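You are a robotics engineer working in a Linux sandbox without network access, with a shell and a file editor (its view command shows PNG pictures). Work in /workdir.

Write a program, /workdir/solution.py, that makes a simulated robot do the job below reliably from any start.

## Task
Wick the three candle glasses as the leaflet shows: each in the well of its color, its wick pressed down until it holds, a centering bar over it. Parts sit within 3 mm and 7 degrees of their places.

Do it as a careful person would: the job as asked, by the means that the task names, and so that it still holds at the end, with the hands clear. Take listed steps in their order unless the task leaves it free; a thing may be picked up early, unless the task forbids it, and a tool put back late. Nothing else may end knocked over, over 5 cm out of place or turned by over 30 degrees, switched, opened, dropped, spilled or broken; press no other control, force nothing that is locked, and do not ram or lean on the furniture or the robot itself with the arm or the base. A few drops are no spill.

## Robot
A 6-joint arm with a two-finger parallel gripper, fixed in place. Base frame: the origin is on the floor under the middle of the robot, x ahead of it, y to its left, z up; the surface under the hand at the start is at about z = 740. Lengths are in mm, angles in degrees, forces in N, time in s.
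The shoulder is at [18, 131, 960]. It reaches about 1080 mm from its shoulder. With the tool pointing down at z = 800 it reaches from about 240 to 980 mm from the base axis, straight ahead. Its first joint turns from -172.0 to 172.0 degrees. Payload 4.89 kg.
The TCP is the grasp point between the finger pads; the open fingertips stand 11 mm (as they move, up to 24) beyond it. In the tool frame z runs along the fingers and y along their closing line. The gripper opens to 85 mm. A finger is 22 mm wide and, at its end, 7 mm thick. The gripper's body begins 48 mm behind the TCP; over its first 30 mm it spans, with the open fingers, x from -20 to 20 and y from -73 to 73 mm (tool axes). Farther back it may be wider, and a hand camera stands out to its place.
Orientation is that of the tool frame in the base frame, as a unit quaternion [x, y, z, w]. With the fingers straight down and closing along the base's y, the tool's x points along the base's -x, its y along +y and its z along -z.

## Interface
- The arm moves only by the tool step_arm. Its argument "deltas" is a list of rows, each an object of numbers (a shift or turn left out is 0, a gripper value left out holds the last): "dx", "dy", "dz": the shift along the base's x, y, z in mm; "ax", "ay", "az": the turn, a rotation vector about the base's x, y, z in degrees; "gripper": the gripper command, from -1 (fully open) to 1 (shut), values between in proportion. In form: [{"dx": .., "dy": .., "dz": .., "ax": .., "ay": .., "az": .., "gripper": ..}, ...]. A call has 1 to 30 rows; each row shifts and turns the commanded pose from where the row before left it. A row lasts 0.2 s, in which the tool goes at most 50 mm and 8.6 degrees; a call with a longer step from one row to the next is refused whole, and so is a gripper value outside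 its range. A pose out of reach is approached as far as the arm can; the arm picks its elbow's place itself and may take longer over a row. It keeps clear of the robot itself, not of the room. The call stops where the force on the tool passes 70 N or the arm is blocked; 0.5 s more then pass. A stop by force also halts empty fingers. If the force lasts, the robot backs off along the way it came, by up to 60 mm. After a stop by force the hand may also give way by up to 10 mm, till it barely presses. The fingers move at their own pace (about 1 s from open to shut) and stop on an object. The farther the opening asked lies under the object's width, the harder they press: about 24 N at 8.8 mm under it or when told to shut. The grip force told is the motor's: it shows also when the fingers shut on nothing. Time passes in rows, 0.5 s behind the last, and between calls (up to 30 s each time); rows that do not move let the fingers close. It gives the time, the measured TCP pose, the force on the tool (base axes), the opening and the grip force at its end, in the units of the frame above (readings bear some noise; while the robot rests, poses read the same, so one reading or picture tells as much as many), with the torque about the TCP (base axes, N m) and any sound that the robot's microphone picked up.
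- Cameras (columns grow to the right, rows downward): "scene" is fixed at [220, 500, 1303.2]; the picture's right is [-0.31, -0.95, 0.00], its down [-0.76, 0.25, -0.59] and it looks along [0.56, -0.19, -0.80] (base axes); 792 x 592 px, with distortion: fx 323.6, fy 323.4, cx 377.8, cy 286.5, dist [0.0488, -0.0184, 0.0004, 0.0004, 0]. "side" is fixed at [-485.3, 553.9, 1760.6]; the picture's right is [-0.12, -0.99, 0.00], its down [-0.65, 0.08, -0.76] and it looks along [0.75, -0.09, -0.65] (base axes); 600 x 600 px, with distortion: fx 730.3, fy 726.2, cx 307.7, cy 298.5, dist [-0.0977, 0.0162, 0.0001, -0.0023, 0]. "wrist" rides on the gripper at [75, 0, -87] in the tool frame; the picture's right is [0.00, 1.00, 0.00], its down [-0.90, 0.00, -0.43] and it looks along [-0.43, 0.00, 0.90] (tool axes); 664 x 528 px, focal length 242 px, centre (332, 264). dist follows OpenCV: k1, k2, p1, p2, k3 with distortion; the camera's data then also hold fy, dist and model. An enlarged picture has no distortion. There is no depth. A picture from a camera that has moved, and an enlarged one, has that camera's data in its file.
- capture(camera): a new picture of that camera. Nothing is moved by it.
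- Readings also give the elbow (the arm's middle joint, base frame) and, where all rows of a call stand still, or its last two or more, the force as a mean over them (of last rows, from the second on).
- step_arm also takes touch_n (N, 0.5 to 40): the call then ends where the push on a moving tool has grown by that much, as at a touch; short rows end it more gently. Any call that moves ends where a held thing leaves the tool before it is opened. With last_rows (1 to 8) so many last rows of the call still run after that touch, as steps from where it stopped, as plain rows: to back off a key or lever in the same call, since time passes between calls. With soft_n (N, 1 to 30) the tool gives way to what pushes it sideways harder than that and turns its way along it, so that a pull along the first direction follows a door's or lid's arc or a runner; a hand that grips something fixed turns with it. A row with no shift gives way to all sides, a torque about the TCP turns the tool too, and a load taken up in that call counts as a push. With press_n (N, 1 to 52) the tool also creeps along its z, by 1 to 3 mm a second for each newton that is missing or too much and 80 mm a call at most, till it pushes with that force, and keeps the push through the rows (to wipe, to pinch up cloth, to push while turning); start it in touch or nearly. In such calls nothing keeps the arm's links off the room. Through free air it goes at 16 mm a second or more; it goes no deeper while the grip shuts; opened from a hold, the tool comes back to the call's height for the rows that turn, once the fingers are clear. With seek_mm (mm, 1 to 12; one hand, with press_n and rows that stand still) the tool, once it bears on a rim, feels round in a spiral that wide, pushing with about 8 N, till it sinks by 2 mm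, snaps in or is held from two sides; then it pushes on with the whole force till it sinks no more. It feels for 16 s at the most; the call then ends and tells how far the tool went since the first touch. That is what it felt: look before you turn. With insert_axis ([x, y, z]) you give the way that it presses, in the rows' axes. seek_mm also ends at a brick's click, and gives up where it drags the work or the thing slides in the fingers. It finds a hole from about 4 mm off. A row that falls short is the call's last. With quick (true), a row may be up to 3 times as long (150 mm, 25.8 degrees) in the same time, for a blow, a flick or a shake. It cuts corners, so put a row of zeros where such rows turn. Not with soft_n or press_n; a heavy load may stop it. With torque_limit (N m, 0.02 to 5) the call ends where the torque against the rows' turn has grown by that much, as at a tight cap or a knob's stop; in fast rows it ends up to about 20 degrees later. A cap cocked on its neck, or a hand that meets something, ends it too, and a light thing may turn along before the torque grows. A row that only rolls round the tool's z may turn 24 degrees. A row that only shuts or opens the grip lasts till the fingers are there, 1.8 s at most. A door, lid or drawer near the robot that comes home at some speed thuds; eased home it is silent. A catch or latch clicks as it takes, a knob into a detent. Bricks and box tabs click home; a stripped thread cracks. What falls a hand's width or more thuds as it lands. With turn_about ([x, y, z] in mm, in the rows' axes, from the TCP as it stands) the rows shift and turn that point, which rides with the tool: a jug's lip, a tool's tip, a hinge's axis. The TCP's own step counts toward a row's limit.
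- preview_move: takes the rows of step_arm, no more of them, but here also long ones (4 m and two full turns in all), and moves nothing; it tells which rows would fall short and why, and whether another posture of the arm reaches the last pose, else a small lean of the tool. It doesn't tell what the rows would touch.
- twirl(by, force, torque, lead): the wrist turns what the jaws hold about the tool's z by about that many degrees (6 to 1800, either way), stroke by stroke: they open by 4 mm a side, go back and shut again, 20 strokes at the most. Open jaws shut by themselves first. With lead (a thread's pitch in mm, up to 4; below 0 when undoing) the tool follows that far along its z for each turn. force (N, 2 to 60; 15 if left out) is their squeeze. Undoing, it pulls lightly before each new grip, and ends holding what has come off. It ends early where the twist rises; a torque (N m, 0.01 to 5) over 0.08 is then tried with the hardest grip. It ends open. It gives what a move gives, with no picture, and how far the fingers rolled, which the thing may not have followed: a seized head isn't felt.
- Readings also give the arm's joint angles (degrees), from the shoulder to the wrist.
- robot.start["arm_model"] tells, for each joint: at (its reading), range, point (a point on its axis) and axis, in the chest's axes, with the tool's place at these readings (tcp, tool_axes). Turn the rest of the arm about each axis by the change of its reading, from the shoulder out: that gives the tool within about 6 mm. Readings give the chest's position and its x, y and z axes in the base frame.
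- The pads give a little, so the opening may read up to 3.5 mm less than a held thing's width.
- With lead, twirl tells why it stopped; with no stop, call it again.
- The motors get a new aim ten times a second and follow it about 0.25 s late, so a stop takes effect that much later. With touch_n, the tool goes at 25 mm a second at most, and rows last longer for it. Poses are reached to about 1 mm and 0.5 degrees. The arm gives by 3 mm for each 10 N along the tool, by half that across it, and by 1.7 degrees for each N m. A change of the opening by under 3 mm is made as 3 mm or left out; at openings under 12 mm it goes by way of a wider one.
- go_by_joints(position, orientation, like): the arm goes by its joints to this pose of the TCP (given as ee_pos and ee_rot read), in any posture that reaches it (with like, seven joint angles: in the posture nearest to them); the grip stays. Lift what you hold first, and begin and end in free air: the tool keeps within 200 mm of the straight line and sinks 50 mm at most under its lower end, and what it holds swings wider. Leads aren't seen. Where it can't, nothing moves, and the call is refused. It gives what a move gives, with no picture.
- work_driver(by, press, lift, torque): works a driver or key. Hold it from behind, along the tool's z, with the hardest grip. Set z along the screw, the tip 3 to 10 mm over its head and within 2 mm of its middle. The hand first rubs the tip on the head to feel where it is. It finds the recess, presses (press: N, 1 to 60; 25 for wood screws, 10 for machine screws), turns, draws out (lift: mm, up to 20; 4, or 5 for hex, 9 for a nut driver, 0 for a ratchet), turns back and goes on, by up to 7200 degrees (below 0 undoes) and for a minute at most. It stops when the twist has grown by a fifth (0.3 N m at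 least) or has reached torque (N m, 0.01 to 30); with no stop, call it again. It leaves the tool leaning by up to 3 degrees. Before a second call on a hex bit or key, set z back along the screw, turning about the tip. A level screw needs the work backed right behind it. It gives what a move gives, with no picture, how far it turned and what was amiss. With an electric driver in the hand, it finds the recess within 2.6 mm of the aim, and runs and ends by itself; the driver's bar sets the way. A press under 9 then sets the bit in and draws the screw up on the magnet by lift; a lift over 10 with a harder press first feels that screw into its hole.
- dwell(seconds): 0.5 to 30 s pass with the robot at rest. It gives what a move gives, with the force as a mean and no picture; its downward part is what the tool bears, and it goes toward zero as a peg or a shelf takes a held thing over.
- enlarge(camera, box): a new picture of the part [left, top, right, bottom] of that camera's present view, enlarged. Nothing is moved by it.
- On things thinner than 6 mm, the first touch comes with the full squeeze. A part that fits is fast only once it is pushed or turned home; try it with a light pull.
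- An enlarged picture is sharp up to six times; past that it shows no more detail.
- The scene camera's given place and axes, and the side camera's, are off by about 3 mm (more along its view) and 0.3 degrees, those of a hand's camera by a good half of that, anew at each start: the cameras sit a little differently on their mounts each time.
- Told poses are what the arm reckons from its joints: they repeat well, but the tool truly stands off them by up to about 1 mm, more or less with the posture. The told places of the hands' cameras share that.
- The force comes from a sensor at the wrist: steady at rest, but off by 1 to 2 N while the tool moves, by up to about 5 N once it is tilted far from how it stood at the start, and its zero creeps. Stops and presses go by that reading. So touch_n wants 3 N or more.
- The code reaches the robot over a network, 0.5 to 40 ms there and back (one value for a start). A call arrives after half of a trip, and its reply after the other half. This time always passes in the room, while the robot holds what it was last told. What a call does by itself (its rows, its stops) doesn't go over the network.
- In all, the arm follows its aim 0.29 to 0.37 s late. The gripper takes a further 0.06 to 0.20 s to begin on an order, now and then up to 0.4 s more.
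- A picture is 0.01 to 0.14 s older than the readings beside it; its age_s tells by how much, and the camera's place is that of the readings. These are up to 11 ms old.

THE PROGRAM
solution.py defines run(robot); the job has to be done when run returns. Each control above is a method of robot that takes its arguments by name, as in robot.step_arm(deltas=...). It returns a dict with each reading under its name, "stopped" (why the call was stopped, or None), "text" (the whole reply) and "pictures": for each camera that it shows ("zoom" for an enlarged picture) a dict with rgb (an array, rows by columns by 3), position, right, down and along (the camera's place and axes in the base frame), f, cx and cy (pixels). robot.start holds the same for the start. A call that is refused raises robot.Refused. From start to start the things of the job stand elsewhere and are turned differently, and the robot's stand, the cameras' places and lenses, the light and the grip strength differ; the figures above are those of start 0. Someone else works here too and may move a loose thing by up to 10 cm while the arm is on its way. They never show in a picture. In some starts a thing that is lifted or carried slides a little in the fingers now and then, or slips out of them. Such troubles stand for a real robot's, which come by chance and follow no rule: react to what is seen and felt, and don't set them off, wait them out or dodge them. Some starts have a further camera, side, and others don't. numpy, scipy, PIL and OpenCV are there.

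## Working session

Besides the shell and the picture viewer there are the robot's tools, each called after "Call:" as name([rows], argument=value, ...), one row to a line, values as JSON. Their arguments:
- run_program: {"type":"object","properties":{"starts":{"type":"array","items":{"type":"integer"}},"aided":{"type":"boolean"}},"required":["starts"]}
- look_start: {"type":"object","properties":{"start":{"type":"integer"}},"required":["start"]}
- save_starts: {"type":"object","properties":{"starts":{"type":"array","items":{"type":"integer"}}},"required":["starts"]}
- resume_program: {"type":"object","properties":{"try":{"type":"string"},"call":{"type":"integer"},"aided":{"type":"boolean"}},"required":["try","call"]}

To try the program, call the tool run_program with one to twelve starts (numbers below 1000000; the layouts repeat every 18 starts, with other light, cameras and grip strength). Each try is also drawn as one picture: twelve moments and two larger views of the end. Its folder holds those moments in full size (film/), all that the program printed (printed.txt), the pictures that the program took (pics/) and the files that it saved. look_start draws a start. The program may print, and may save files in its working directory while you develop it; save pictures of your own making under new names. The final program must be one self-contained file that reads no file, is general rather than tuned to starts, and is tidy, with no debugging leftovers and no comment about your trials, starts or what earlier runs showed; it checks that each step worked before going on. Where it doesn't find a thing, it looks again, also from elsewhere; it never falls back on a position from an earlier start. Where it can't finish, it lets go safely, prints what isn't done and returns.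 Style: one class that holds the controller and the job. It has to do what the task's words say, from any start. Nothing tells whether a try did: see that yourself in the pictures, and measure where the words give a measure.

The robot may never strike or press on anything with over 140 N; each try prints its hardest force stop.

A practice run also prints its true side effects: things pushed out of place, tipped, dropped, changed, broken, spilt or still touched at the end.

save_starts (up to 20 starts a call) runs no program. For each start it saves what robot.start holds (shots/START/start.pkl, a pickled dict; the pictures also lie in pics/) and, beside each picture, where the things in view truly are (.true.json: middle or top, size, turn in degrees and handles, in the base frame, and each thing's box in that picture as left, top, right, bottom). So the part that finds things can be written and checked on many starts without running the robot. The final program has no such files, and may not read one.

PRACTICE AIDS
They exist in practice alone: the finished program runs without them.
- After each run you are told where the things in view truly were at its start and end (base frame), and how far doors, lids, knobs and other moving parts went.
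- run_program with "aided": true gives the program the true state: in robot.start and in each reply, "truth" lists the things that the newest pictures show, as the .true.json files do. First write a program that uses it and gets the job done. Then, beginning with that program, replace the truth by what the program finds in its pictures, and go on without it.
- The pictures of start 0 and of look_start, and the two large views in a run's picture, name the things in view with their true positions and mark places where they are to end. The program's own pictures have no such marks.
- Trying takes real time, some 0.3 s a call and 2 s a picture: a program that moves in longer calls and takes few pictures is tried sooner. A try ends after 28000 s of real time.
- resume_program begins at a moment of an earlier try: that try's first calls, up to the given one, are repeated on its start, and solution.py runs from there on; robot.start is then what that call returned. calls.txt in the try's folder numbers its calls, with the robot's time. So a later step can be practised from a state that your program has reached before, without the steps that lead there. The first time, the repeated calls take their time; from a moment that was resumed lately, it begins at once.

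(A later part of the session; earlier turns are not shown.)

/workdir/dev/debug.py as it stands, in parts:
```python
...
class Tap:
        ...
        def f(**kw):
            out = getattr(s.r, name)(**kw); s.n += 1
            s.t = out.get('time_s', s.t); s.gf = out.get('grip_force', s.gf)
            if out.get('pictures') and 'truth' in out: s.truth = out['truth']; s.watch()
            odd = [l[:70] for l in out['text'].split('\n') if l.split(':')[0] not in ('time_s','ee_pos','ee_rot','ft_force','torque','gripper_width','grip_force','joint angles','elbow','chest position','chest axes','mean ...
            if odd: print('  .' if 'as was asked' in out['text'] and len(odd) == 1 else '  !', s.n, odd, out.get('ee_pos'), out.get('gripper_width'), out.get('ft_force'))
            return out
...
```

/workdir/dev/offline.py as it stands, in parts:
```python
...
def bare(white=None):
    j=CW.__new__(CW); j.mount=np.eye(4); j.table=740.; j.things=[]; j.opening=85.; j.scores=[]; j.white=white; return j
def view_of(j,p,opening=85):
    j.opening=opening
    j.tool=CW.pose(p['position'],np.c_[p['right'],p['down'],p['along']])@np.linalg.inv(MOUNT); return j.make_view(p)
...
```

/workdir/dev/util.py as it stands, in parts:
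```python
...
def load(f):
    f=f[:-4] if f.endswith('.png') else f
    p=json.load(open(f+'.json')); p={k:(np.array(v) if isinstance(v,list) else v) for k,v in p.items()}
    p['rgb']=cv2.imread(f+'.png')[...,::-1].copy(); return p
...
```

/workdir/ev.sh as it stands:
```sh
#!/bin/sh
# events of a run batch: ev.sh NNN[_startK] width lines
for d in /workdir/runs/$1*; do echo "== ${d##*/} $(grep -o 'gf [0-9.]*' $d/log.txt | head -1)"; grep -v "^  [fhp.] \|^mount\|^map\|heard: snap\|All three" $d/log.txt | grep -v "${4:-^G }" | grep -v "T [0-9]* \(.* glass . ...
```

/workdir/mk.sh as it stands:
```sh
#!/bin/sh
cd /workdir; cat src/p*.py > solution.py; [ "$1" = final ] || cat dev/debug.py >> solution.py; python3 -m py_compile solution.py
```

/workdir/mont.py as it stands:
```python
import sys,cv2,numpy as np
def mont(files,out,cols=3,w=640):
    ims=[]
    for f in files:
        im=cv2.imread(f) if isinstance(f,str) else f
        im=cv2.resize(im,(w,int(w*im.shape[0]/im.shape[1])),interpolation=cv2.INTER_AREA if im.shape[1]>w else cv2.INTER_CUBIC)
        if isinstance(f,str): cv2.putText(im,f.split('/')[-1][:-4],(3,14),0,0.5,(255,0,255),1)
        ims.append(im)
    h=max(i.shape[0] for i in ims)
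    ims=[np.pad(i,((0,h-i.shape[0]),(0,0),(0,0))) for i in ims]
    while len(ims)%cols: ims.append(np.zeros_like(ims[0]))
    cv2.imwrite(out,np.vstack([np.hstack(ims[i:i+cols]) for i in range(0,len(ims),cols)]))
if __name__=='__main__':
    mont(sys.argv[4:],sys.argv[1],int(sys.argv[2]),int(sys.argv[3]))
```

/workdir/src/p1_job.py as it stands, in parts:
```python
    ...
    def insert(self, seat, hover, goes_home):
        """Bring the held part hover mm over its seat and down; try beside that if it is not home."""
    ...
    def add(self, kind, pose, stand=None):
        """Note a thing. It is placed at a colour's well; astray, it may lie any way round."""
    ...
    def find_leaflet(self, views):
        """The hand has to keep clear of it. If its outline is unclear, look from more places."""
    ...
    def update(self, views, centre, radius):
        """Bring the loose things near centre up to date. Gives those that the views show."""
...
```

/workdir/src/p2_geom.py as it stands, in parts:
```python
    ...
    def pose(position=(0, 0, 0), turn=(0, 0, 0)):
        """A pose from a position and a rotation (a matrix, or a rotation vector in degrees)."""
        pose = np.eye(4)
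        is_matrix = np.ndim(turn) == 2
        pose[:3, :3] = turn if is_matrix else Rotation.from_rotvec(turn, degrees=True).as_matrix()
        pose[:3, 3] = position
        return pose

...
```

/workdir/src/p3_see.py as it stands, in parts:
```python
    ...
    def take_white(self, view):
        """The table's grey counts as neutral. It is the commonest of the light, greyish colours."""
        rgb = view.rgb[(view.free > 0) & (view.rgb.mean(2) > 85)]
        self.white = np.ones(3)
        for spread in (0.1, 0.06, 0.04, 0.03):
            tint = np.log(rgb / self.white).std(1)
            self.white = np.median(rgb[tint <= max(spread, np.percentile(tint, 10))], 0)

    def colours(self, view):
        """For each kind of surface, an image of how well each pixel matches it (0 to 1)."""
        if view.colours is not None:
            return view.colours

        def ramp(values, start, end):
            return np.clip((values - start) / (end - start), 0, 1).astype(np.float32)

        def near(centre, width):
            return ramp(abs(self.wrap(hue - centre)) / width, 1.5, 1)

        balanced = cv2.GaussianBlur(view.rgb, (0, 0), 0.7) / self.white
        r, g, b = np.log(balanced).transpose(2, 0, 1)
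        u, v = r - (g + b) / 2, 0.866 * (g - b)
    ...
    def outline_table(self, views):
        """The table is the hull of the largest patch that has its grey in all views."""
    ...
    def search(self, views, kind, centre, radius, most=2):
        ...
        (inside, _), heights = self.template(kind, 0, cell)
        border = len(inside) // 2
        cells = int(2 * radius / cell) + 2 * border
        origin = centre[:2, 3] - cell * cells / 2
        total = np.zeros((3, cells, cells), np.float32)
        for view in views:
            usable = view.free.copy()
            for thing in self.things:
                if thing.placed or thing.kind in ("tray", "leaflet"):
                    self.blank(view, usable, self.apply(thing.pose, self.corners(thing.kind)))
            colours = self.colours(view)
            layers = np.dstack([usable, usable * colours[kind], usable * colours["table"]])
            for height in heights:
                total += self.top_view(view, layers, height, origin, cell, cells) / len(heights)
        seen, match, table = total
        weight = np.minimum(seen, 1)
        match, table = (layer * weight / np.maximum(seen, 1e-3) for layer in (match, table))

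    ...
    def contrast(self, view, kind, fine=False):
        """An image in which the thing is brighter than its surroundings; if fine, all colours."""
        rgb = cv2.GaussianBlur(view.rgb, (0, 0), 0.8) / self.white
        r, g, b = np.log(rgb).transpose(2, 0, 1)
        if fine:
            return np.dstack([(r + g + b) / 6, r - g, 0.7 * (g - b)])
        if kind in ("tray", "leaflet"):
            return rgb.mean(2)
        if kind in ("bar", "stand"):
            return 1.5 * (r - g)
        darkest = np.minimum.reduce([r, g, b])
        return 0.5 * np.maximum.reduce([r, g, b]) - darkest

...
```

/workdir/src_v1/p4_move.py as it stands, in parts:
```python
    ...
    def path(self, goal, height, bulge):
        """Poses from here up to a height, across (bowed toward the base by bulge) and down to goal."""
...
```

View /workdir/m.png

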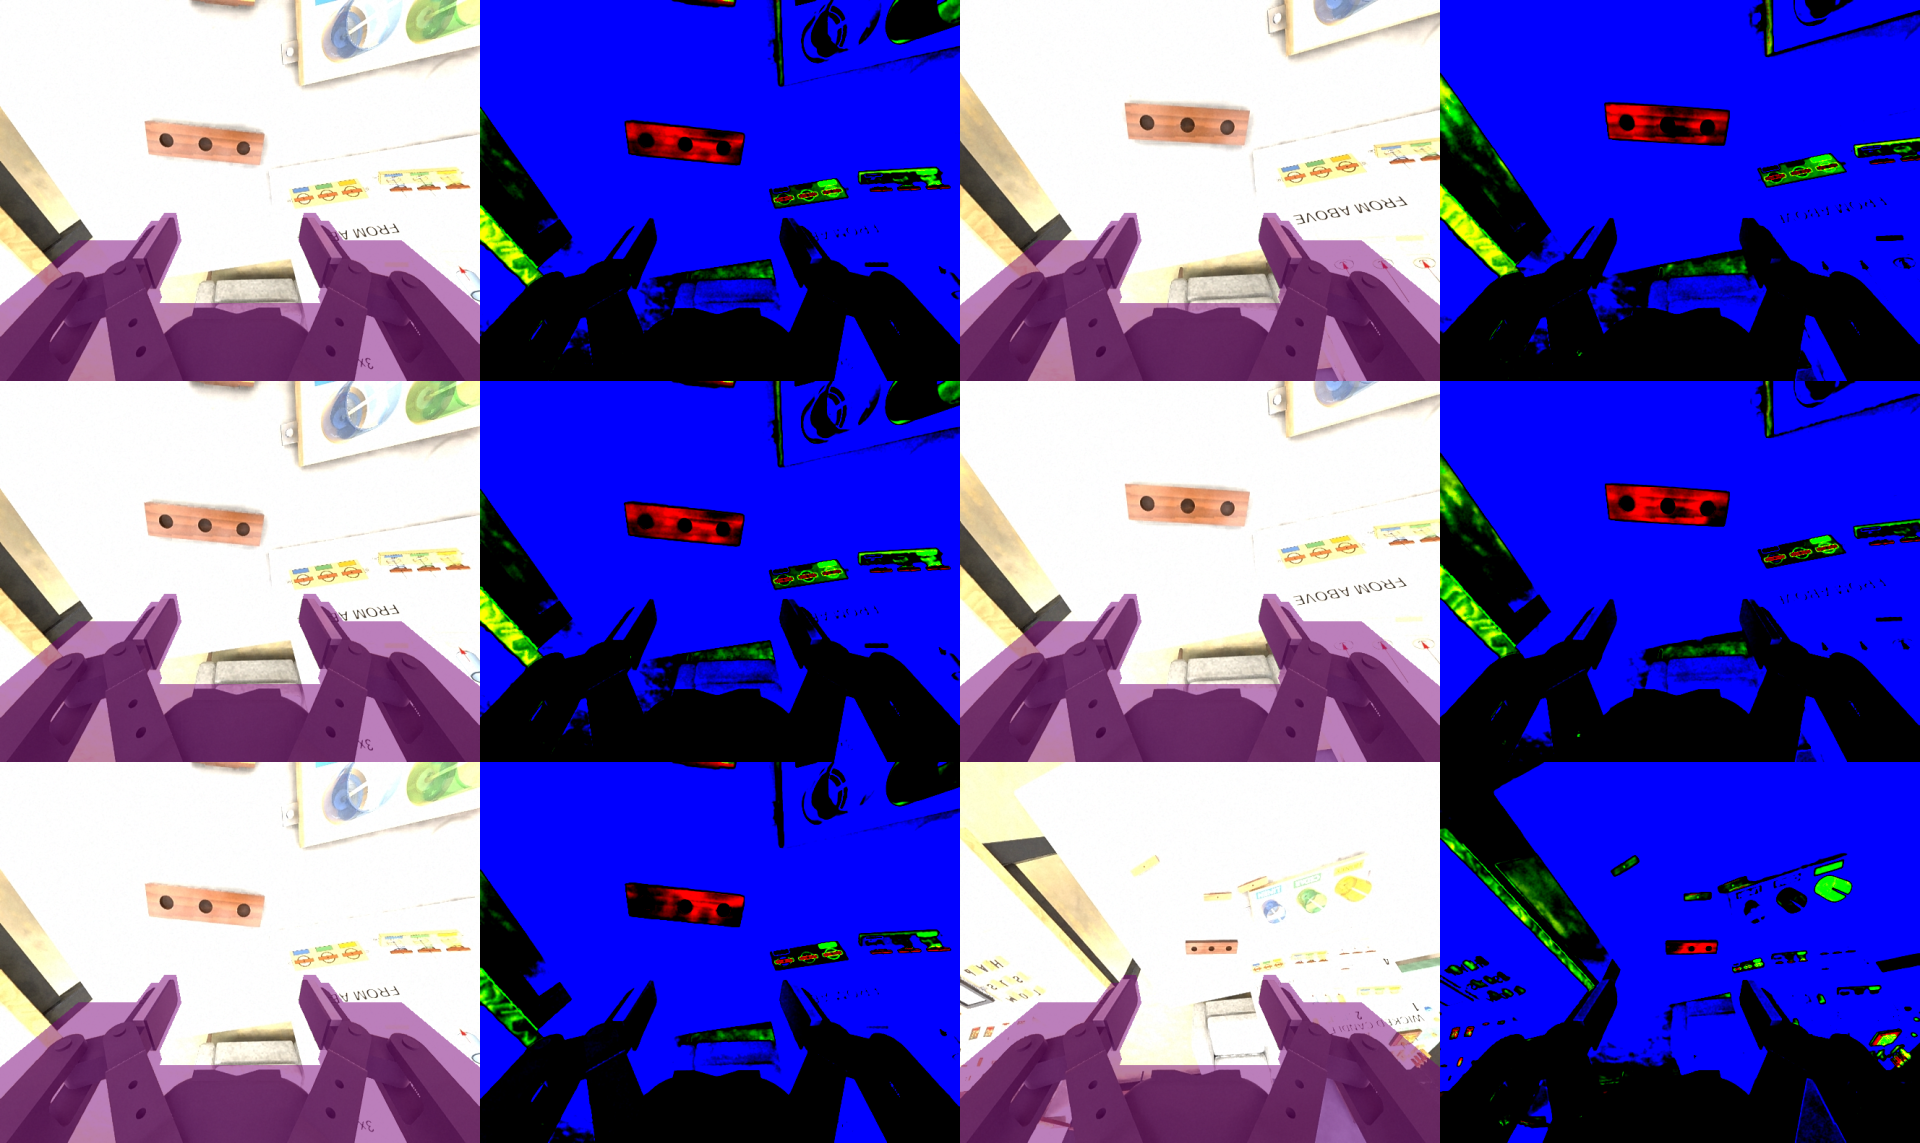

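```bash
cd /workdir && python3 - <<'E'
def sub(p,*pairs):
    s=open(p).read()
    for a,b in pairs:
        assert s.count(a)==1,(p,a,s.count(a))
        s=s.replace(a,b)
    open(p,'w').write(s)
sub('/workdir/src/p3_see.py',
('''            self.white = np.median(rgb[tint <= max(spread, np.percentile(tint, 10))], 0)
''','''            self.white = np.median(rgb[tint <= max(spread, np.percentile(tint, 10))], 0)
        self.overexposed = self.white.min() > 245
'''),
('''        return view.colours

    # ---''','''        if self.overexposed:  # with red and green both clipped, a bar shows pale yellow
            bleached = faded * near(50, 14) * ramp(strength, 0.15, 0.25)
            view.colours["bar"] = np.maximum(view.colours["bar"], bleached)
        return view.colours

    # ---'''),
('''                if thing.placed or thing.kind in ("tray", "leaflet"):
''','''                if thing.placed or thing.kind in ("tray", "leaflet", "stand") and thing.kind != kind:
'''),
('''        if kind in ("bar", "stand"):
            return 1.5 * (r - g)''','''        if kind in ("bar", "stand"):
            return 1.5 * (r - (b if self.overexposed else g))'''))
sub('/workdir/dev/offline.py',("j.white=white; return j","j.white=white; j.overexposed=white is not None and min(white)>245; return j"))
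E
cat > /tmp/v5.py <<'E'
import sys; sys.path.insert(0,'/workdir/dev')
from showfit import *
for run in sys.argv[1:]:
    d='/workdir/runs/'+run
    L=pickle.load(open(d+'/log.pkl','rb')); e=[e for e in L if e['dof']==10][0]
    fs=[f for f in sorted(glob.glob(d+'/pics/*.png'),key=lambda f:int(f.split('/')[-1].split('_')[0])) if 'scene' not in f and 'side' not in f]
    z=[i for i,f in enumerate(fs) if 'zoom' in f]; k=z[0]
    j=bare(); j.table_outline=None; j.base=np.zeros(2)
    j.take_white(view_of(j,load(fs[0])))
    two=open(d+'/log.txt').read().count('leaflet 6')
    V=[view_of(j,load(f)) for f in (fs[k-6:k-3] if two else fs[k-3:k])]
    W=[view_of(j,load(f)) for f in fs[k:z[4]] if 'wrist' in f]
    j.tray=j.add('tray',e['out']); j.outline_table(V); j.survey=lambda *a:[view_of(j,load(f)) for f in fs[k-3:k]]
    j.find_leaflet(V); j.update(V,j.tray.pose,600); j.mount=e['mount']; j.update(V+W,j.tray.pose,600)
    T=json.load(open(glob.glob(d+'/pics/000_scene.json')[0])) if 0 else None
    print(run,j.white.round(),[(t.kind,t.pose[:2,3].round().astype(int).tolist()) for t in j.things if t.kind not in('wick','tray')])
    print('    was',[l for l in open(d+'/log.txt') if l.startswith('map')][0][26:].strip())
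E
python3 /tmp/v5.py 036_start410 035_start109 031_start364 035_start1015 035_start407 035_start408 033_start402
```

```text
036_start410 [259. 259. 259.] [('leaflet', [605, 666]), ('stand', [752, 402]), ('yellow', [266, 511]), ('green', [514, 617]), ('blue', [426, 718]), ('bar', [613, 123]), ('bar', [596, 333]), ('bar', [525, 404])]
    was ('leaflet', [604, 666]), ('stand', [752, 402]), ('yellow', [264, 511]), ('green', [514, 618]), ('blue', [427, 720]), ('bar', [724, 441])]
035_start109 [259. 258. 257.] [('leaflet', [707, 648]), ('stand', [810, 345]), ('yellow', [333, 739]), ('green', [398, 850]), ('bar', [452, 481]), ('bar', [602, 290]), ('bar', [724, 515]), ('blue', [580, 636])]
    was ('leaflet', [706, 649]), ('stand', [811, 340]), ('yellow', [333, 739]), ('green', [398, 851]), ('bar', [723, 516]), ('bar', [603, 290]), ('bar', [452, 481]), ('blue', [580, 637])]
031_start364 [223. 220. 218.] [('leaflet', [512, 688]), ('stand', [559, 331]), ('green', [343, 718]), ('blue', [169, 654]), ('bar', [737, 503]), ('bar', [241, 364]), ('bar', [319, 419]), ('yellow', [417, 653])]
    was ('leaflet', [513, 688]), ('stand', [559, 331]), ('green', [343, 718]), ('blue', [169, 653]), ('bar', [737, 503]), ('bar', [241, 364]), ('bar', [320, 419]), ('yellow', [416, 653])]
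035_start1015 [138. 132. 126.] [('leaflet', [536, 645]), ('stand', [830, 427]), ('yellow', [311, 893]), ('green', [364, 545]), ('blue', [321, 639]), ('bar', [806, 327]), ('bar', [532, 400]), ('bar', [403, 429])]
    was ('leaflet', [536, 645]), ('stand', [830, 427]), ('yellow', [311, 893]), ('green', [364, 545]), ('blue', [321, 639]), ('bar', [806, 327]), ('bar', [532, 400]), ('bar', [403, 429])]
035_start407 [157. 156. 152.] [('leaflet', [676, 659]), ('stand', [720, 506]), ('yellow', [504, 698]), ('green', [213, 918]), ('blue', [294, 786]), ('bar', [669, 381]), ('bar', [303, 510]), ('bar', [495, 453])]
    was ('leaflet', [676, 659]), ('stand', [721, 506]), ('yellow', [504, 698]), ('green', [213, 919]), ('blue', [294, 786]), ('bar', [670, 381]), ('bar', [303, 510]), ('bar', [495, 453])]
035_start408 [150. 149. 145.] [('leaflet', [645, 560]), ('stand', [738, 175]), ('yellow', [417, 694]), ('green', [297, 457]), ('blue', [427, 322]), ('bar', [514, 202]), ('bar', [722, 367]), ('bar', [642, 443])]
    was ('leaflet', [645, 560]), ('stand', [738, 175]), ('yellow', [417, 694]), ('green', [297, 457]), ('blue', [427, 322]), ('bar', [514, 202]), ('bar', [723, 367]), ('bar', [642, 443])]
033_start402 [161. 165. 163.] [('leaflet', [635, 639]), ('stand', [695, 456]), ('yellow', [298, 901]), ('blue', [382, 733]), ('bar', [787, 314]), ('bar', [385, 353]), ('bar', [358, 539]), ('green', [521, 641])]
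    was ('leaflet', [636, 639]), ('stand', [691, 456]), ('yellow', [298, 902]), ('blue', [382, 733]), ('bar', [787, 314]), ('bar', [385, 353]), ('bar', [358, 539]), ('green', [521, 641])]
```

```bash
cd /workdir && python3 - <<'E'
p='/workdir/src/p3_see.py'; s=open(p).read()
s=s.replace('''if thing.placed or thing.kind in ("tray", "leaflet", "stand") and thing.kind != kind:''','''if thing.placed or thing.kind in {"tray", "leaflet", "stand"} - {kind}:''')
open(p,'w').write(s)
E
./mk.sh; grep -n '"stand"} - {kind}' solution.py
```

```text
729:                if thing.placed or thing.kind in {"tray", "leaflet", "stand"} - {kind}:
```

Call:
run_program(starts=[410,109], aided=true)

```text
start 410: the program ran to its end; ended at 942 s after 521 calls; force stops 0; side effects: none; picture: runs/037_start410/film.png
truly, at the start (base frame, mm): yellow candle glass middle [265.0, 511.0, 773.0], turned -169.0 degrees; green candle glass middle [515.0, 616.0, 773.0], turned 174.0 degrees; blue candle glass middle [425.0, 718.0, 773.0], turned -98.0 degrees; centering bar middle [597.0, 331.0, 747.0], turned 120.0 degrees; centering bar middle [613.0, 120.0, 747.0], turned -36.0 degrees; centering bar middle [524.0, 401.0, 747.0], turned 138.0 degrees; candle wick middle [735.0, 455.0, 801.0], turned -62.0 degrees; candle wick middle [763.0, 402.0, 801.0], turned -62.0 degrees; candle wick middle [791.0, 348.0, 801.0], turned -62.0 degrees
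truly, at the end (base frame, mm): yellow candle glass middle [409.0, 622.0, 781.0], turned -161.0 degrees; green candle glass middle [480.0, 551.0, 781.0], turned 179.0 degrees; blue candle glass middle [551.0, 481.0, 781.0], turned -106.0 degrees; centering bar middle [481.0, 552.0, 817.0], turned 135.0 degrees; centering bar middle [552.0, 482.0, 817.0], turned -45.0 degrees; centering bar middle [409.0, 623.0, 817.0], turned 136.0 degrees; candle wick middle [409.0, 622.0, 810.0], turned -41.0 degrees; candle wick middle [480.0, 551.0, 810.0], turned -46.0 degrees; candle wick middle [551.0, 481.0, 810.0], turned -34.0 degrees; wicking leaflet middle [668.0, 734.0, 873.0], turned -46.0 degrees; wick stand middle [763.0, 402.0, 749.0], turned -62.0 degrees
cpu 127 All three glasses are wicked.

start 109: the program ran to its end; ended at 710 s after 423 calls; force stops 0; side effects: none; picture: runs/037_start109/film.png
truly, at the start (base frame, mm): yellow candle glass middle [337.0, 737.0, 773.0], turned -48.0 degrees; green candle glass middle [401.0, 848.0, 773.0], turned -152.0 degrees; blue candle glass middle [581.0, 634.0, 773.0], turned 145.0 degrees; centering bar middle [604.0, 287.0, 747.0], turned 135.0 degrees; centering bar middle [453.0, 479.0, 747.0], turned 109.0 degrees; centering bar middle [726.0, 513.0, 747.0], turned 150.0 degrees; candle wick middle [775.0, 382.0, 801.0], turned -45.0 degrees; candle wick middle [817.0, 340.0, 801.0], turned -45.0 degrees; candle wick middle [860.0, 298.0, 801.0], turned -45.0 degrees
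truly, at the end (base frame, mm): yellow candle glass middle [480.0, 623.0, 781.0], turned -28.0 degrees; green candle glass middle [551.0, 552.0, 781.0], turned 168.0 degrees; blue candle glass middle [622.0, 481.0, 781.0], turned 142.0 degrees; centering bar middle [623.0, 482.0, 817.0], turned 135.0 degrees; centering bar middle [481.0, 623.0, 817.0], turned 135.0 degrees; centering bar middle [552.0, 553.0, 817.0], turned 136.0 degrees; candle wick middle [480.0, 623.0, 810.0], turned -23.0 degrees; candle wick middle [551.0, 552.0, 810.0], turned -29.0 degrees; candle wick middle [622.0, 481.0, 810.0], turned -35.0 degrees; wicking leaflet middle [771.0, 714.0, 873.0], turned -45.0 degrees; wick stand middle [817.0, 340.0, 749.0], turned -45.0 degrees
cpu 105 All three glasses are wicked.
```

```bash
cd /workdir && ./ev.sh 037 170 24 "^G \|first touch\|^leaflet"; grep "^  f .* bar" runs/037_start410/log.txt | cut -c1-160
```

```text
== 037_start109 gf 38.1
== 037_start410 gf 26.8
  SLID 215 wick t 370 q 0.09 at [543. 550. 808.] moved [  1.1   1.7 -12.6] 0.0 deg est-true [  1.6   1.6 -13.2] tilt 0 yaw -31.0 w 2.8 gf 23.0
green wick: it does not show in the hand
    T 245 wick [330.0, 372.0, 796.0] tilt 0 yaw -32.0
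R 251 wick r 170 q 0.39 mid [331.1 373.8 793.4] tilt 1 est-true [ 1.1  1.8 -2.6] tilt 0 yaw -32.0
R 258 wick r 70 q 0.37 mid [331.2 373.1 794.8] tilt 1 est-true [ 1.2  1.1 -1.2] tilt 0 yaw -32.0
R 274 wick r 170 q 0.32 mid [330.7 374.  792.9] tilt 1 est-true [ 0.7  2.  -3.1] tilt 0 yaw -32.0
R 281 wick r 70 q 0.52 mid [330.8 373.2 795.8] tilt 1 est-true [ 0.8  1.2 -0.2] tilt 0 yaw -32.0
  f 376 bar 3 q 0.99 [524.8 401.2 739.3] moved [-0.1  0.   0. ] est-true [ 0.8  0.2 -0.7] tilt 0 yaw 138.0
  f 419 bar 4 q 0.97 [409.7 623.1 808. ] moved [ 0.1  0.4 -1.3] est-true [ 0.7  0.1 -2. ] tilt 0 yaw 136.0
  f 423 bar 3 q 1.00 [596.9 331.4 739.3] moved [-1.   1.7  0. ] est-true [-0.1  0.4 -0.7] tilt 0 yaw 120.0
  f 463 bar 4 q 0.97 [481.3 552.4 808.4] moved [ 0.5 -0.1 -0.9] est-true [ 0.3  0.4 -1.6] tilt 0 yaw 135.0
  f 467 bar 3 q 1.00 [612.8 120.7 739.3] moved [-1.6  1.2  0. ] est-true [-0.2  0.7 -0.7] tilt 0 yaw -36.0
  f 514 bar 4 q 0.96 [552.8 482.1 808.2] moved [ 0.8 -0.2 -1.1] est-true [ 0.8  0.1 -1.8] tilt 0 yaw -45.0
  f 516 bar 4 q 0.96 [409.9 624.  808.7] moved [ 0.3  1.3 -0.6] est-true [ 0.9  1.  -1.3] tilt 0 yaw 136.0
  f 518 bar 4 q 0.88 [481.6 553.1 808.8] moved [ 0.8  0.7 -0.5] est-true [ 0.6  1.1 -1.2] tilt 0 yaw 135.0
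  f 520 bar 4 q 0.72 [552.8 482.5 808.6] moved [ 0.8  0.2 -0.7] est-true [ 0.8  0.5 -1.4] tilt 0 yaw -45.0
```

```bash
cd /workdir && ./mk.sh final && awk 'length>110' solution.py; grep -c "pickle\|OPT\|Dbg" solution.py; cp solution.py final_v2.py; rm -rf src_v6; cp -r src src_v6; md5sum solution.py
```

```text
0
9658d2d289072b1cf09654434f6770c4  solution.py
```

Call:
run_program(starts=[2023,2025,2026,2027,2028,2029,2030,2031,2032,2033])

```text
start 2023: the program ran to its end; ended at 807 s after 449 calls; force stops 0; side effects: none; picture: runs/038_start2023/film.png
truly, at the start (base frame, mm): yellow candle glass middle [311.0, 892.0, 773.0], turned -140.0 degrees; green candle glass middle [364.0, 544.0, 773.0], turned -99.0 degrees; blue candle glass middle [321.0, 638.0, 773.0], turned 53.0 degrees; centering bar middle [402.0, 428.0, 747.0], turned 67.0 degrees; centering bar middle [805.0, 324.0, 747.0], turned 46.0 degrees; centering bar middle [531.0, 398.0, 747.0], turned 143.0 degrees; candle wick middle [788.0, 463.0, 801.0], turned -41.0 degrees; candle wick middle [833.0, 424.0, 801.0], turned -41.0 degrees; candle wick middle [878.0, 385.0, 801.0], turned -41.0 degrees; wicking leaflet middle [594.0, 714.0, 873.0], turned -45.0 degrees
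truly, at the end (base frame, mm): yellow candle glass middle [481.0, 622.0, 781.0], turned -123.0 degrees; green candle glass middle [551.0, 552.0, 781.0], turned -137.0 degrees; blue candle glass middle [623.0, 481.0, 781.0], turned 0.0 degrees; centering bar middle [550.0, 552.0, 817.0], turned 135.0 degrees; centering bar middle [623.0, 480.0, 817.0], turned -44.0 degrees; centering bar middle [481.0, 622.0, 817.0], turned 135.0 degrees; candle wick middle [481.0, 622.0, 810.0], turned -24.0 degrees; candle wick middle [551.0, 552.0, 810.0], turned -31.0 degrees; candle wick middle [623.0, 481.0, 810.0], turned -34.0 degrees; wicking leaflet middle [594.0, 714.0, 873.0], turned -45.0 degrees; wick stand middle [833.0, 424.0, 749.0], turned -41.0 degrees
yellow glass: it is not where it was
All three glasses are wicked.

start 2025: the program ran to its end; ended at 809 s after 463 calls; force stops 0; side effects: none; picture: runs/038_start2025/film.png
truly, at the start (base frame, mm): yellow candle glass middle [257.0, 716.0, 773.0], turned -114.0 degrees; green candle glass middle [291.0, 632.0, 773.0], turned 41.0 degrees; blue candle glass middle [482.0, 419.0, 773.0], turned 13.0 degrees; centering bar middle [876.0, 143.0, 747.0], turned 138.0 degrees; centering bar middle [966.0, 158.0, 747.0], turned 58.0 degrees; centering bar middle [729.0, 433.0, 747.0], turned 118.0 degrees; candle wick middle [681.0, 274.0, 801.0], turned -52.0 degrees; candle wick middle [718.0, 226.0, 801.0], turned -52.0 degrees; candle wick middle [755.0, 179.0, 801.0], turned -52.0 degrees; wick stand middle [718.0, 226.0, 749.0], turned -52.0 degrees
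truly, at the end (base frame, mm): yellow candle glass middle [516.0, 517.0, 781.0], turned -148.0 degrees; green candle glass middle [587.0, 446.0, 781.0], turned -6.0 degrees; blue candle glass middle [657.0, 376.0, 781.0], turned -1.0 degrees; centering bar middle [587.0, 445.0, 817.0], turned 135.0 degrees; centering bar middle [657.0, 375.0, 817.0], turned -45.0 degrees; centering bar middle [516.0, 516.0, 817.0], turned 135.0 degrees; candle wick middle [516.0, 517.0, 810.0], turned -31.0 degrees; candle wick middle [587.0, 446.0, 810.0], turned -40.0 degrees; candle wick middle [657.0, 376.0, 810.0], turned -45.0 degrees; wick stand middle [718.0, 226.0, 749.0], turned -52.0 degrees; wicking leaflet middle [742.0, 650.0, 873.0], turned -45.0 degrees
All three glasses are wicked.

start 2026: the program ran to its end; ended at 766 s after 442 calls; force stops 0; side effects: none; picture: runs/038_start2026/film.png
truly, at the start (base frame, mm): yellow candle glass middle [516.0, 832.0, 773.0], turned 137.0 degrees; green candle glass middle [372.0, 505.0, 773.0], turned -164.0 degrees; blue candle glass middle [322.0, 806.0, 773.0], turned -110.0 degrees; centering bar middle [489.0, 535.0, 747.0], turned 31.0 degrees; centering bar middle [566.0, 438.0, 747.0], turned -114.0 degrees; centering bar middle [653.0, 350.0, 747.0], turned -35.0 degrees; candle wick middle [714.0, 465.0, 801.0], turned -55.0 degrees; candle wick middle [748.0, 415.0, 801.0], turned -55.0 degrees; candle wick middle [783.0, 366.0, 801.0], turned -55.0 degrees; wick stand middle [748.0, 415.0, 749.0], turned -55.0 degrees
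truly, at the end (base frame, mm): yellow candle glass middle [481.0, 764.0, 781.0], turned 135.0 degrees; green candle glass middle [551.0, 693.0, 781.0], turned -137.0 degrees; blue candle glass middle [623.0, 622.0, 781.0], turned -153.0 degrees; centering bar middle [481.0, 764.0, 817.0], turned -45.0 degrees; centering bar middle [552.0, 692.0, 817.0], turned -45.0 degrees; centering bar middle [623.0, 622.0, 817.0], turned -44.0 degrees; candle wick middle [481.0, 764.0, 810.0], turned -19.0 degrees; candle wick middle [551.0, 693.0, 810.0], turned -26.0 degrees; candle wick middle [623.0, 622.0, 810.0], turned -33.0 degrees; wicking leaflet middle [713.0, 873.0, 873.0], turned -42.0 degrees; wick stand middle [748.0, 415.0, 749.0], turned -55.0 degrees
All three glasses are wicked.

start 2027: the program ran to its end; ended at 823 s after 464 calls; force stops 0; side effects: none; picture: runs/038_start2027/film.png
truly, at the start (base frame, mm): yellow candle glass middle [503.0, 698.0, 773.0], turned -12.0 degrees; green candle glass middle [211.0, 918.0, 773.0], turned 88.0 degrees; blue candle glass middle [292.0, 786.0, 773.0], turned 119.0 degrees; centering bar middle [670.0, 382.0, 747.0], turned -125.0 degrees; centering bar middle [302.0, 510.0, 747.0], turned -151.0 degrees; centering bar middle [494.0, 454.0, 747.0], turned 48.0 degrees; candle wick middle [681.0, 550.0, 801.0], turned -45.0 degrees; candle wick middle [723.0, 507.0, 801.0], turned -45.0 degrees; candle wick middle [765.0, 465.0, 801.0], turned -45.0 degrees
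truly, at the end (base frame, mm): yellow candle glass middle [410.0, 693.0, 781.0], turned 21.0 degrees; green candle glass middle [481.0, 622.0, 781.0], turned 97.0 degrees; blue candle glass middle [552.0, 552.0, 781.0], turned 73.0 degrees; centering bar middle [551.0, 552.0, 817.0], turned 135.0 degrees; centering bar middle [481.0, 623.0, 817.0], turned 135.0 degrees; centering bar middle [410.0, 692.0, 817.0], turned 135.0 degrees; candle wick middle [410.0, 693.0, 810.0], turned -22.0 degrees; candle wick middle [481.0, 622.0, 810.0], turned -22.0 degrees; candle wick middle [552.0, 552.0, 810.0], turned -31.0 degrees; wicking leaflet middle [733.0, 726.0, 873.0], turned -40.0 degrees; wick stand middle [723.0, 507.0, 749.0], turned -45.0 degrees
blue bar: it slipped out of the fingers
All three glasses are wicked.

start 2028: the program ran to its end; ended at 733 s after 422 calls; force stops 0; side effects: none; picture: runs/038_start2028/film.png
truly, at the start (base frame, mm): yellow candle glass middle [419.0, 690.0, 773.0], turned -63.0 degrees; green candle glass middle [298.0, 458.0, 773.0], turned 157.0 degrees; blue candle glass middle [427.0, 322.0, 773.0], turned 78.0 degrees; centering bar middle [643.0, 441.0, 747.0], turned -130.0 degrees; centering bar middle [514.0, 201.0, 747.0], turned -127.0 degrees; centering bar middle [723.0, 364.0, 747.0], turned -150.0 degrees; candle wick middle [716.0, 226.0, 801.0], turned -65.0 degrees; candle wick middle [741.0, 171.0, 801.0], turned -65.0 degrees; candle wick middle [766.0, 117.0, 801.0], turned -65.0 degrees; wick stand middle [741.0, 171.0, 749.0], turned -65.0 degrees
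truly, at the end (base frame, mm): yellow candle glass middle [445.0, 517.0, 781.0], turned -78.0 degrees; green candle glass middle [516.0, 446.0, 781.0], turned 116.0 degrees; blue candle glass middle [587.0, 376.0, 781.0], turned 51.0 degrees; centering bar middle [445.0, 516.0, 817.0], turned -44.0 degrees; centering bar middle [586.0, 375.0, 817.0], turned 135.0 degrees; centering bar middle [516.0, 446.0, 817.0], turned 135.0 degrees; candle wick middle [445.0, 517.0, 810.0], turned -29.0 degrees; candle wick middle [516.0, 446.0, 810.0], turned -39.0 degrees; candle wick middle [587.0, 376.0, 810.0], turned -44.0 degrees; wicking leaflet middle [716.0, 620.0, 873.0], turned -48.0 degrees; wick stand middle [741.0, 171.0, 749.0], turned -65.0 degrees
All three glasses are wicked.

start 2029: the program ran to its end; ended at 812 s after 447 calls; force stops 0; side effects: none; picture: runs/038_start2029/film.png
truly, at the start (base frame, mm): yellow candle glass middle [363.0, 363.0, 773.0], turned 145.0 degrees; green candle glass middle [224.0, 557.0, 773.0], turned -165.0 degrees; blue candle glass middle [406.0, 602.0, 773.0], turned 171.0 degrees; centering bar middle [474.0, 243.0, 747.0], turned -63.0 degrees; centering bar middle [718.0, 369.0, 747.0], turned -24.0 degrees; centering bar middle [622.0, 78.0, 747.0], turned 40.0 degrees; candle wick middle [748.0, 211.0, 801.0], turned -30.0 degrees; candle wick middle [799.0, 181.0, 801.0], turned -30.0 degrees; candle wick middle [851.0, 151.0, 801.0], turned -30.0 degrees; wick stand middle [799.0, 181.0, 749.0], turned -30.0 degrees
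truly, at the end (base frame, mm): yellow candle glass middle [481.0, 481.0, 781.0], turned 145.0 degrees; green candle glass middle [551.0, 410.0, 781.0], turned -161.0 degrees; blue candle glass middle [622.0, 340.0, 781.0], turned 152.0 degrees; centering bar middle [551.0, 411.0, 817.0], turned -45.0 degrees; centering bar middle [480.0, 480.0, 817.0], turned -44.0 degrees; centering bar middle [623.0, 340.0, 817.0], turned -44.0 degrees; candle wick middle [481.0, 481.0, 810.0], turned 5.0 degrees; candle wick middle [551.0, 410.0, 810.0], turned 3.0 degrees; candle wick middle [622.0, 340.0, 810.0], turned -8.0 degrees; wicking leaflet middle [738.0, 588.0, 873.0], turned -45.0 degrees; wick stand middle [799.0, 181.0, 749.0], turned -30.0 degrees
All three glasses are wicked.

start 2030: the program ran to its end; ended at 753 s after 435 calls; force stops 0; side effects: none; picture: runs/038_start2030/film.png
truly, at the start (base frame, mm): yellow candle glass middle [265.0, 511.0, 773.0], turned -169.0 degrees; green candle glass middle [515.0, 616.0, 773.0], turned 175.0 degrees; blue candle glass middle [425.0, 719.0, 773.0], turned -98.0 degrees; centering bar middle [597.0, 331.0, 747.0], turned 120.0 degrees; centering bar middle [613.0, 121.0, 747.0], turned -36.0 degrees; centering bar middle [524.0, 401.0, 747.0], turned 138.0 degrees; candle wick middle [735.0, 455.0, 801.0], turned -62.0 degrees; candle wick middle [763.0, 402.0, 801.0], turned -62.0 degrees; candle wick middle [790.0, 349.0, 801.0], turned -62.0 degrees
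truly, at the end (base frame, mm): yellow candle glass middle [410.0, 622.0, 781.0], turned 174.0 degrees; green candle glass middle [480.0, 552.0, 781.0], turned 145.0 degrees; blue candle glass middle [551.0, 481.0, 781.0], turned -126.0 degrees; centering bar middle [479.0, 552.0, 817.0], turned 134.0 degrees; centering bar middle [551.0, 482.0, 817.0], turned -44.0 degrees; centering bar middle [409.0, 622.0, 817.0], turned 135.0 degrees; candle wick middle [410.0, 622.0, 810.0], turned -59.0 degrees; candle wick middle [480.0, 552.0, 810.0], turned -26.0 degrees; candle wick middle [551.0, 481.0, 810.0], turned -36.0 degrees; wicking leaflet middle [668.0, 735.0, 873.0], turned -46.0 degrees; wick stand middle [763.0, 402.0, 749.0], turned -62.0 degrees
All three glasses are wicked.

start 2031: the program ran to its end; ended at 785 s after 454 calls; force stops 0; side effects: none; picture: runs/038_start2031/film.png
truly, at the start (base frame, mm): yellow candle glass middle [384.0, 359.0, 773.0], turned -143.0 degrees; green candle glass middle [309.0, 580.0, 773.0], turned 26.0 degrees; blue candle glass middle [458.0, 610.0, 773.0], turned -81.0 degrees; centering bar middle [722.0, -7.0, 747.0], turned 47.0 degrees; centering bar middle [556.0, 184.0, 747.0], turned -144.0 degrees; centering bar middle [805.0, 158.0, 747.0], turned -122.0 degrees; candle wick middle [734.0, 389.0, 801.0], turned -54.0 degrees; candle wick middle [769.0, 340.0, 801.0], turned -54.0 degrees; candle wick middle [804.0, 292.0, 801.0], turned -54.0 degrees
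truly, at the end (base frame, mm): yellow candle glass middle [445.0, 516.0, 781.0], turned -126.0 degrees; green candle glass middle [517.0, 445.0, 781.0], turned 37.0 degrees; blue candle glass middle [587.0, 374.0, 781.0], turned -110.0 degrees; centering bar middle [587.0, 374.0, 817.0], turned -45.0 degrees; centering bar middle [445.0, 516.0, 817.0], turned 136.0 degrees; centering bar middle [516.0, 445.0, 817.0], turned 135.0 degrees; candle wick middle [445.0, 516.0, 810.0], turned -29.0 degrees; candle wick middle [517.0, 445.0, 810.0], turned -40.0 degrees; candle wick middle [587.0, 374.0, 810.0], turned -49.0 degrees; wick stand middle [769.0, 340.0, 749.0], turned -54.0 degrees; wicking leaflet middle [689.0, 637.0, 873.0], turned -45.0 degrees
All three glasses are wicked.

start 2032: the program ran to its end; ended at 1075 s after 571 calls; force stops 0; side effects: none; picture: runs/038_start2032/film.png
truly, at the start (base frame, mm): yellow candle glass middle [474.0, 641.0, 773.0], turned 34.0 degrees; green candle glass middle [566.0, 800.0, 773.0], turned 105.0 degrees; blue candle glass middle [435.0, 730.0, 773.0], turned 69.0 degrees; centering bar middle [661.0, 451.0, 747.0], turned -20.0 degrees; centering bar middle [607.0, 347.0, 747.0], turned 69.0 degrees; centering bar middle [741.0, 262.0, 747.0], turned -147.0 degrees; candle wick middle [813.0, 434.0, 801.0], turned -54.0 degrees; candle wick middle [849.0, 386.0, 801.0], turned -54.0 degrees; candle wick middle [884.0, 337.0, 801.0], turned -54.0 degrees
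truly, at the end (base frame, mm): yellow candle glass middle [586.0, 657.0, 781.0], turned 23.0 degrees; green candle glass middle [658.0, 587.0, 781.0], turned 65.0 degrees; blue candle glass middle [728.0, 517.0, 781.0], turned 18.0 degrees; centering bar middle [586.0, 656.0, 817.0], turned -44.0 degrees; centering bar middle [657.0, 586.0, 817.0], turned 136.0 degrees; centering bar middle [729.0, 516.0, 817.0], turned 136.0 degrees; candle wick middle [586.0, 657.0, 810.0], turned -27.0 degrees; candle wick middle [658.0, 587.0, 810.0], turned -31.0 degrees; candle wick middle [728.0, 517.0, 810.0], turned -42.0 degrees; wicking leaflet middle [891.0, 668.0, 873.0], turned -33.0 degrees; wick stand middle [849.0, 386.0, 749.0], turned -54.0 degrees
green bar: it slipped out of the fingers
green bar: it has to be set down straight and taken anew
green bar: it slipped out of the fingers
All three glasses are wicked.

start 2033: the program ran to its end; ended at 770 s after 448 calls; force stops 0; side effects: none; picture: runs/038_start2033/film.png
truly, at the start (base frame, mm): yellow candle glass middle [472.0, 748.0, 773.0], turned 41.0 degrees; green candle glass middle [300.0, 745.0, 773.0], turned -149.0 degrees; blue candle glass middle [672.0, 500.0, 773.0], turned -103.0 degrees; centering bar middle [753.0, 399.0, 747.0], turned -42.0 degrees; centering bar middle [405.0, 383.0, 747.0], turned -126.0 degrees; centering bar middle [637.0, 262.0, 747.0], turned 7.0 degrees; candle wick middle [761.0, 274.0, 801.0], turned -29.0 degrees; candle wick middle [814.0, 245.0, 801.0], turned -29.0 degrees; candle wick middle [866.0, 216.0, 801.0], turned -29.0 degrees
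truly, at the end (base frame, mm): yellow candle glass middle [516.0, 517.0, 781.0], turned 38.0 degrees; green candle glass middle [587.0, 446.0, 781.0], turned 157.0 degrees; blue candle glass middle [658.0, 375.0, 781.0], turned -132.0 degrees; centering bar middle [516.0, 517.0, 817.0], turned -45.0 degrees; centering bar middle [657.0, 376.0, 817.0], turned 136.0 degrees; centering bar middle [587.0, 446.0, 817.0], turned -44.0 degrees; candle wick middle [516.0, 517.0, 810.0], turned 1.0 degrees; candle wick middle [587.0, 446.0, 810.0], turned -9.0 degrees; candle wick middle [658.0, 375.0, 810.0], turned -6.0 degrees; wicking leaflet middle [780.0, 623.0, 873.0], turned -44.0 degrees; wick stand middle [814.0, 245.0, 749.0], turned -29.0 degrees
All three glasses are wicked.
```

```bash
cd /workdir && md5sum solution.py final_v2.py && cat > dev/ends.py <<'E'
import sys,glob,cv2,numpy as np
sys.path.insert(0,'/workdir')
from mont import mont
ims=[]
for d in sorted(glob.glob('/workdir/runs/'+sys.argv[1]+'*')):
    fs=sorted(glob.glob(d+'/film/*.png'))
    for f in (fs[0],fs[-1]):
        im=cv2.imread(f); cv2.putText(im,d.split('start')[1]+(' start' if f==fs[0] else ' end'),(10,40),0,1.3,(255,0,255),3); ims.append(im)
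mont(ims,'/workdir/m.png',4,490)
E
rm -f m.png; python3 dev/ends.py 038
```

```text
9658d2d289072b1cf09654434f6770c4  solution.py
9658d2d289072b1cf09654434f6770c4  final_v2.py
```

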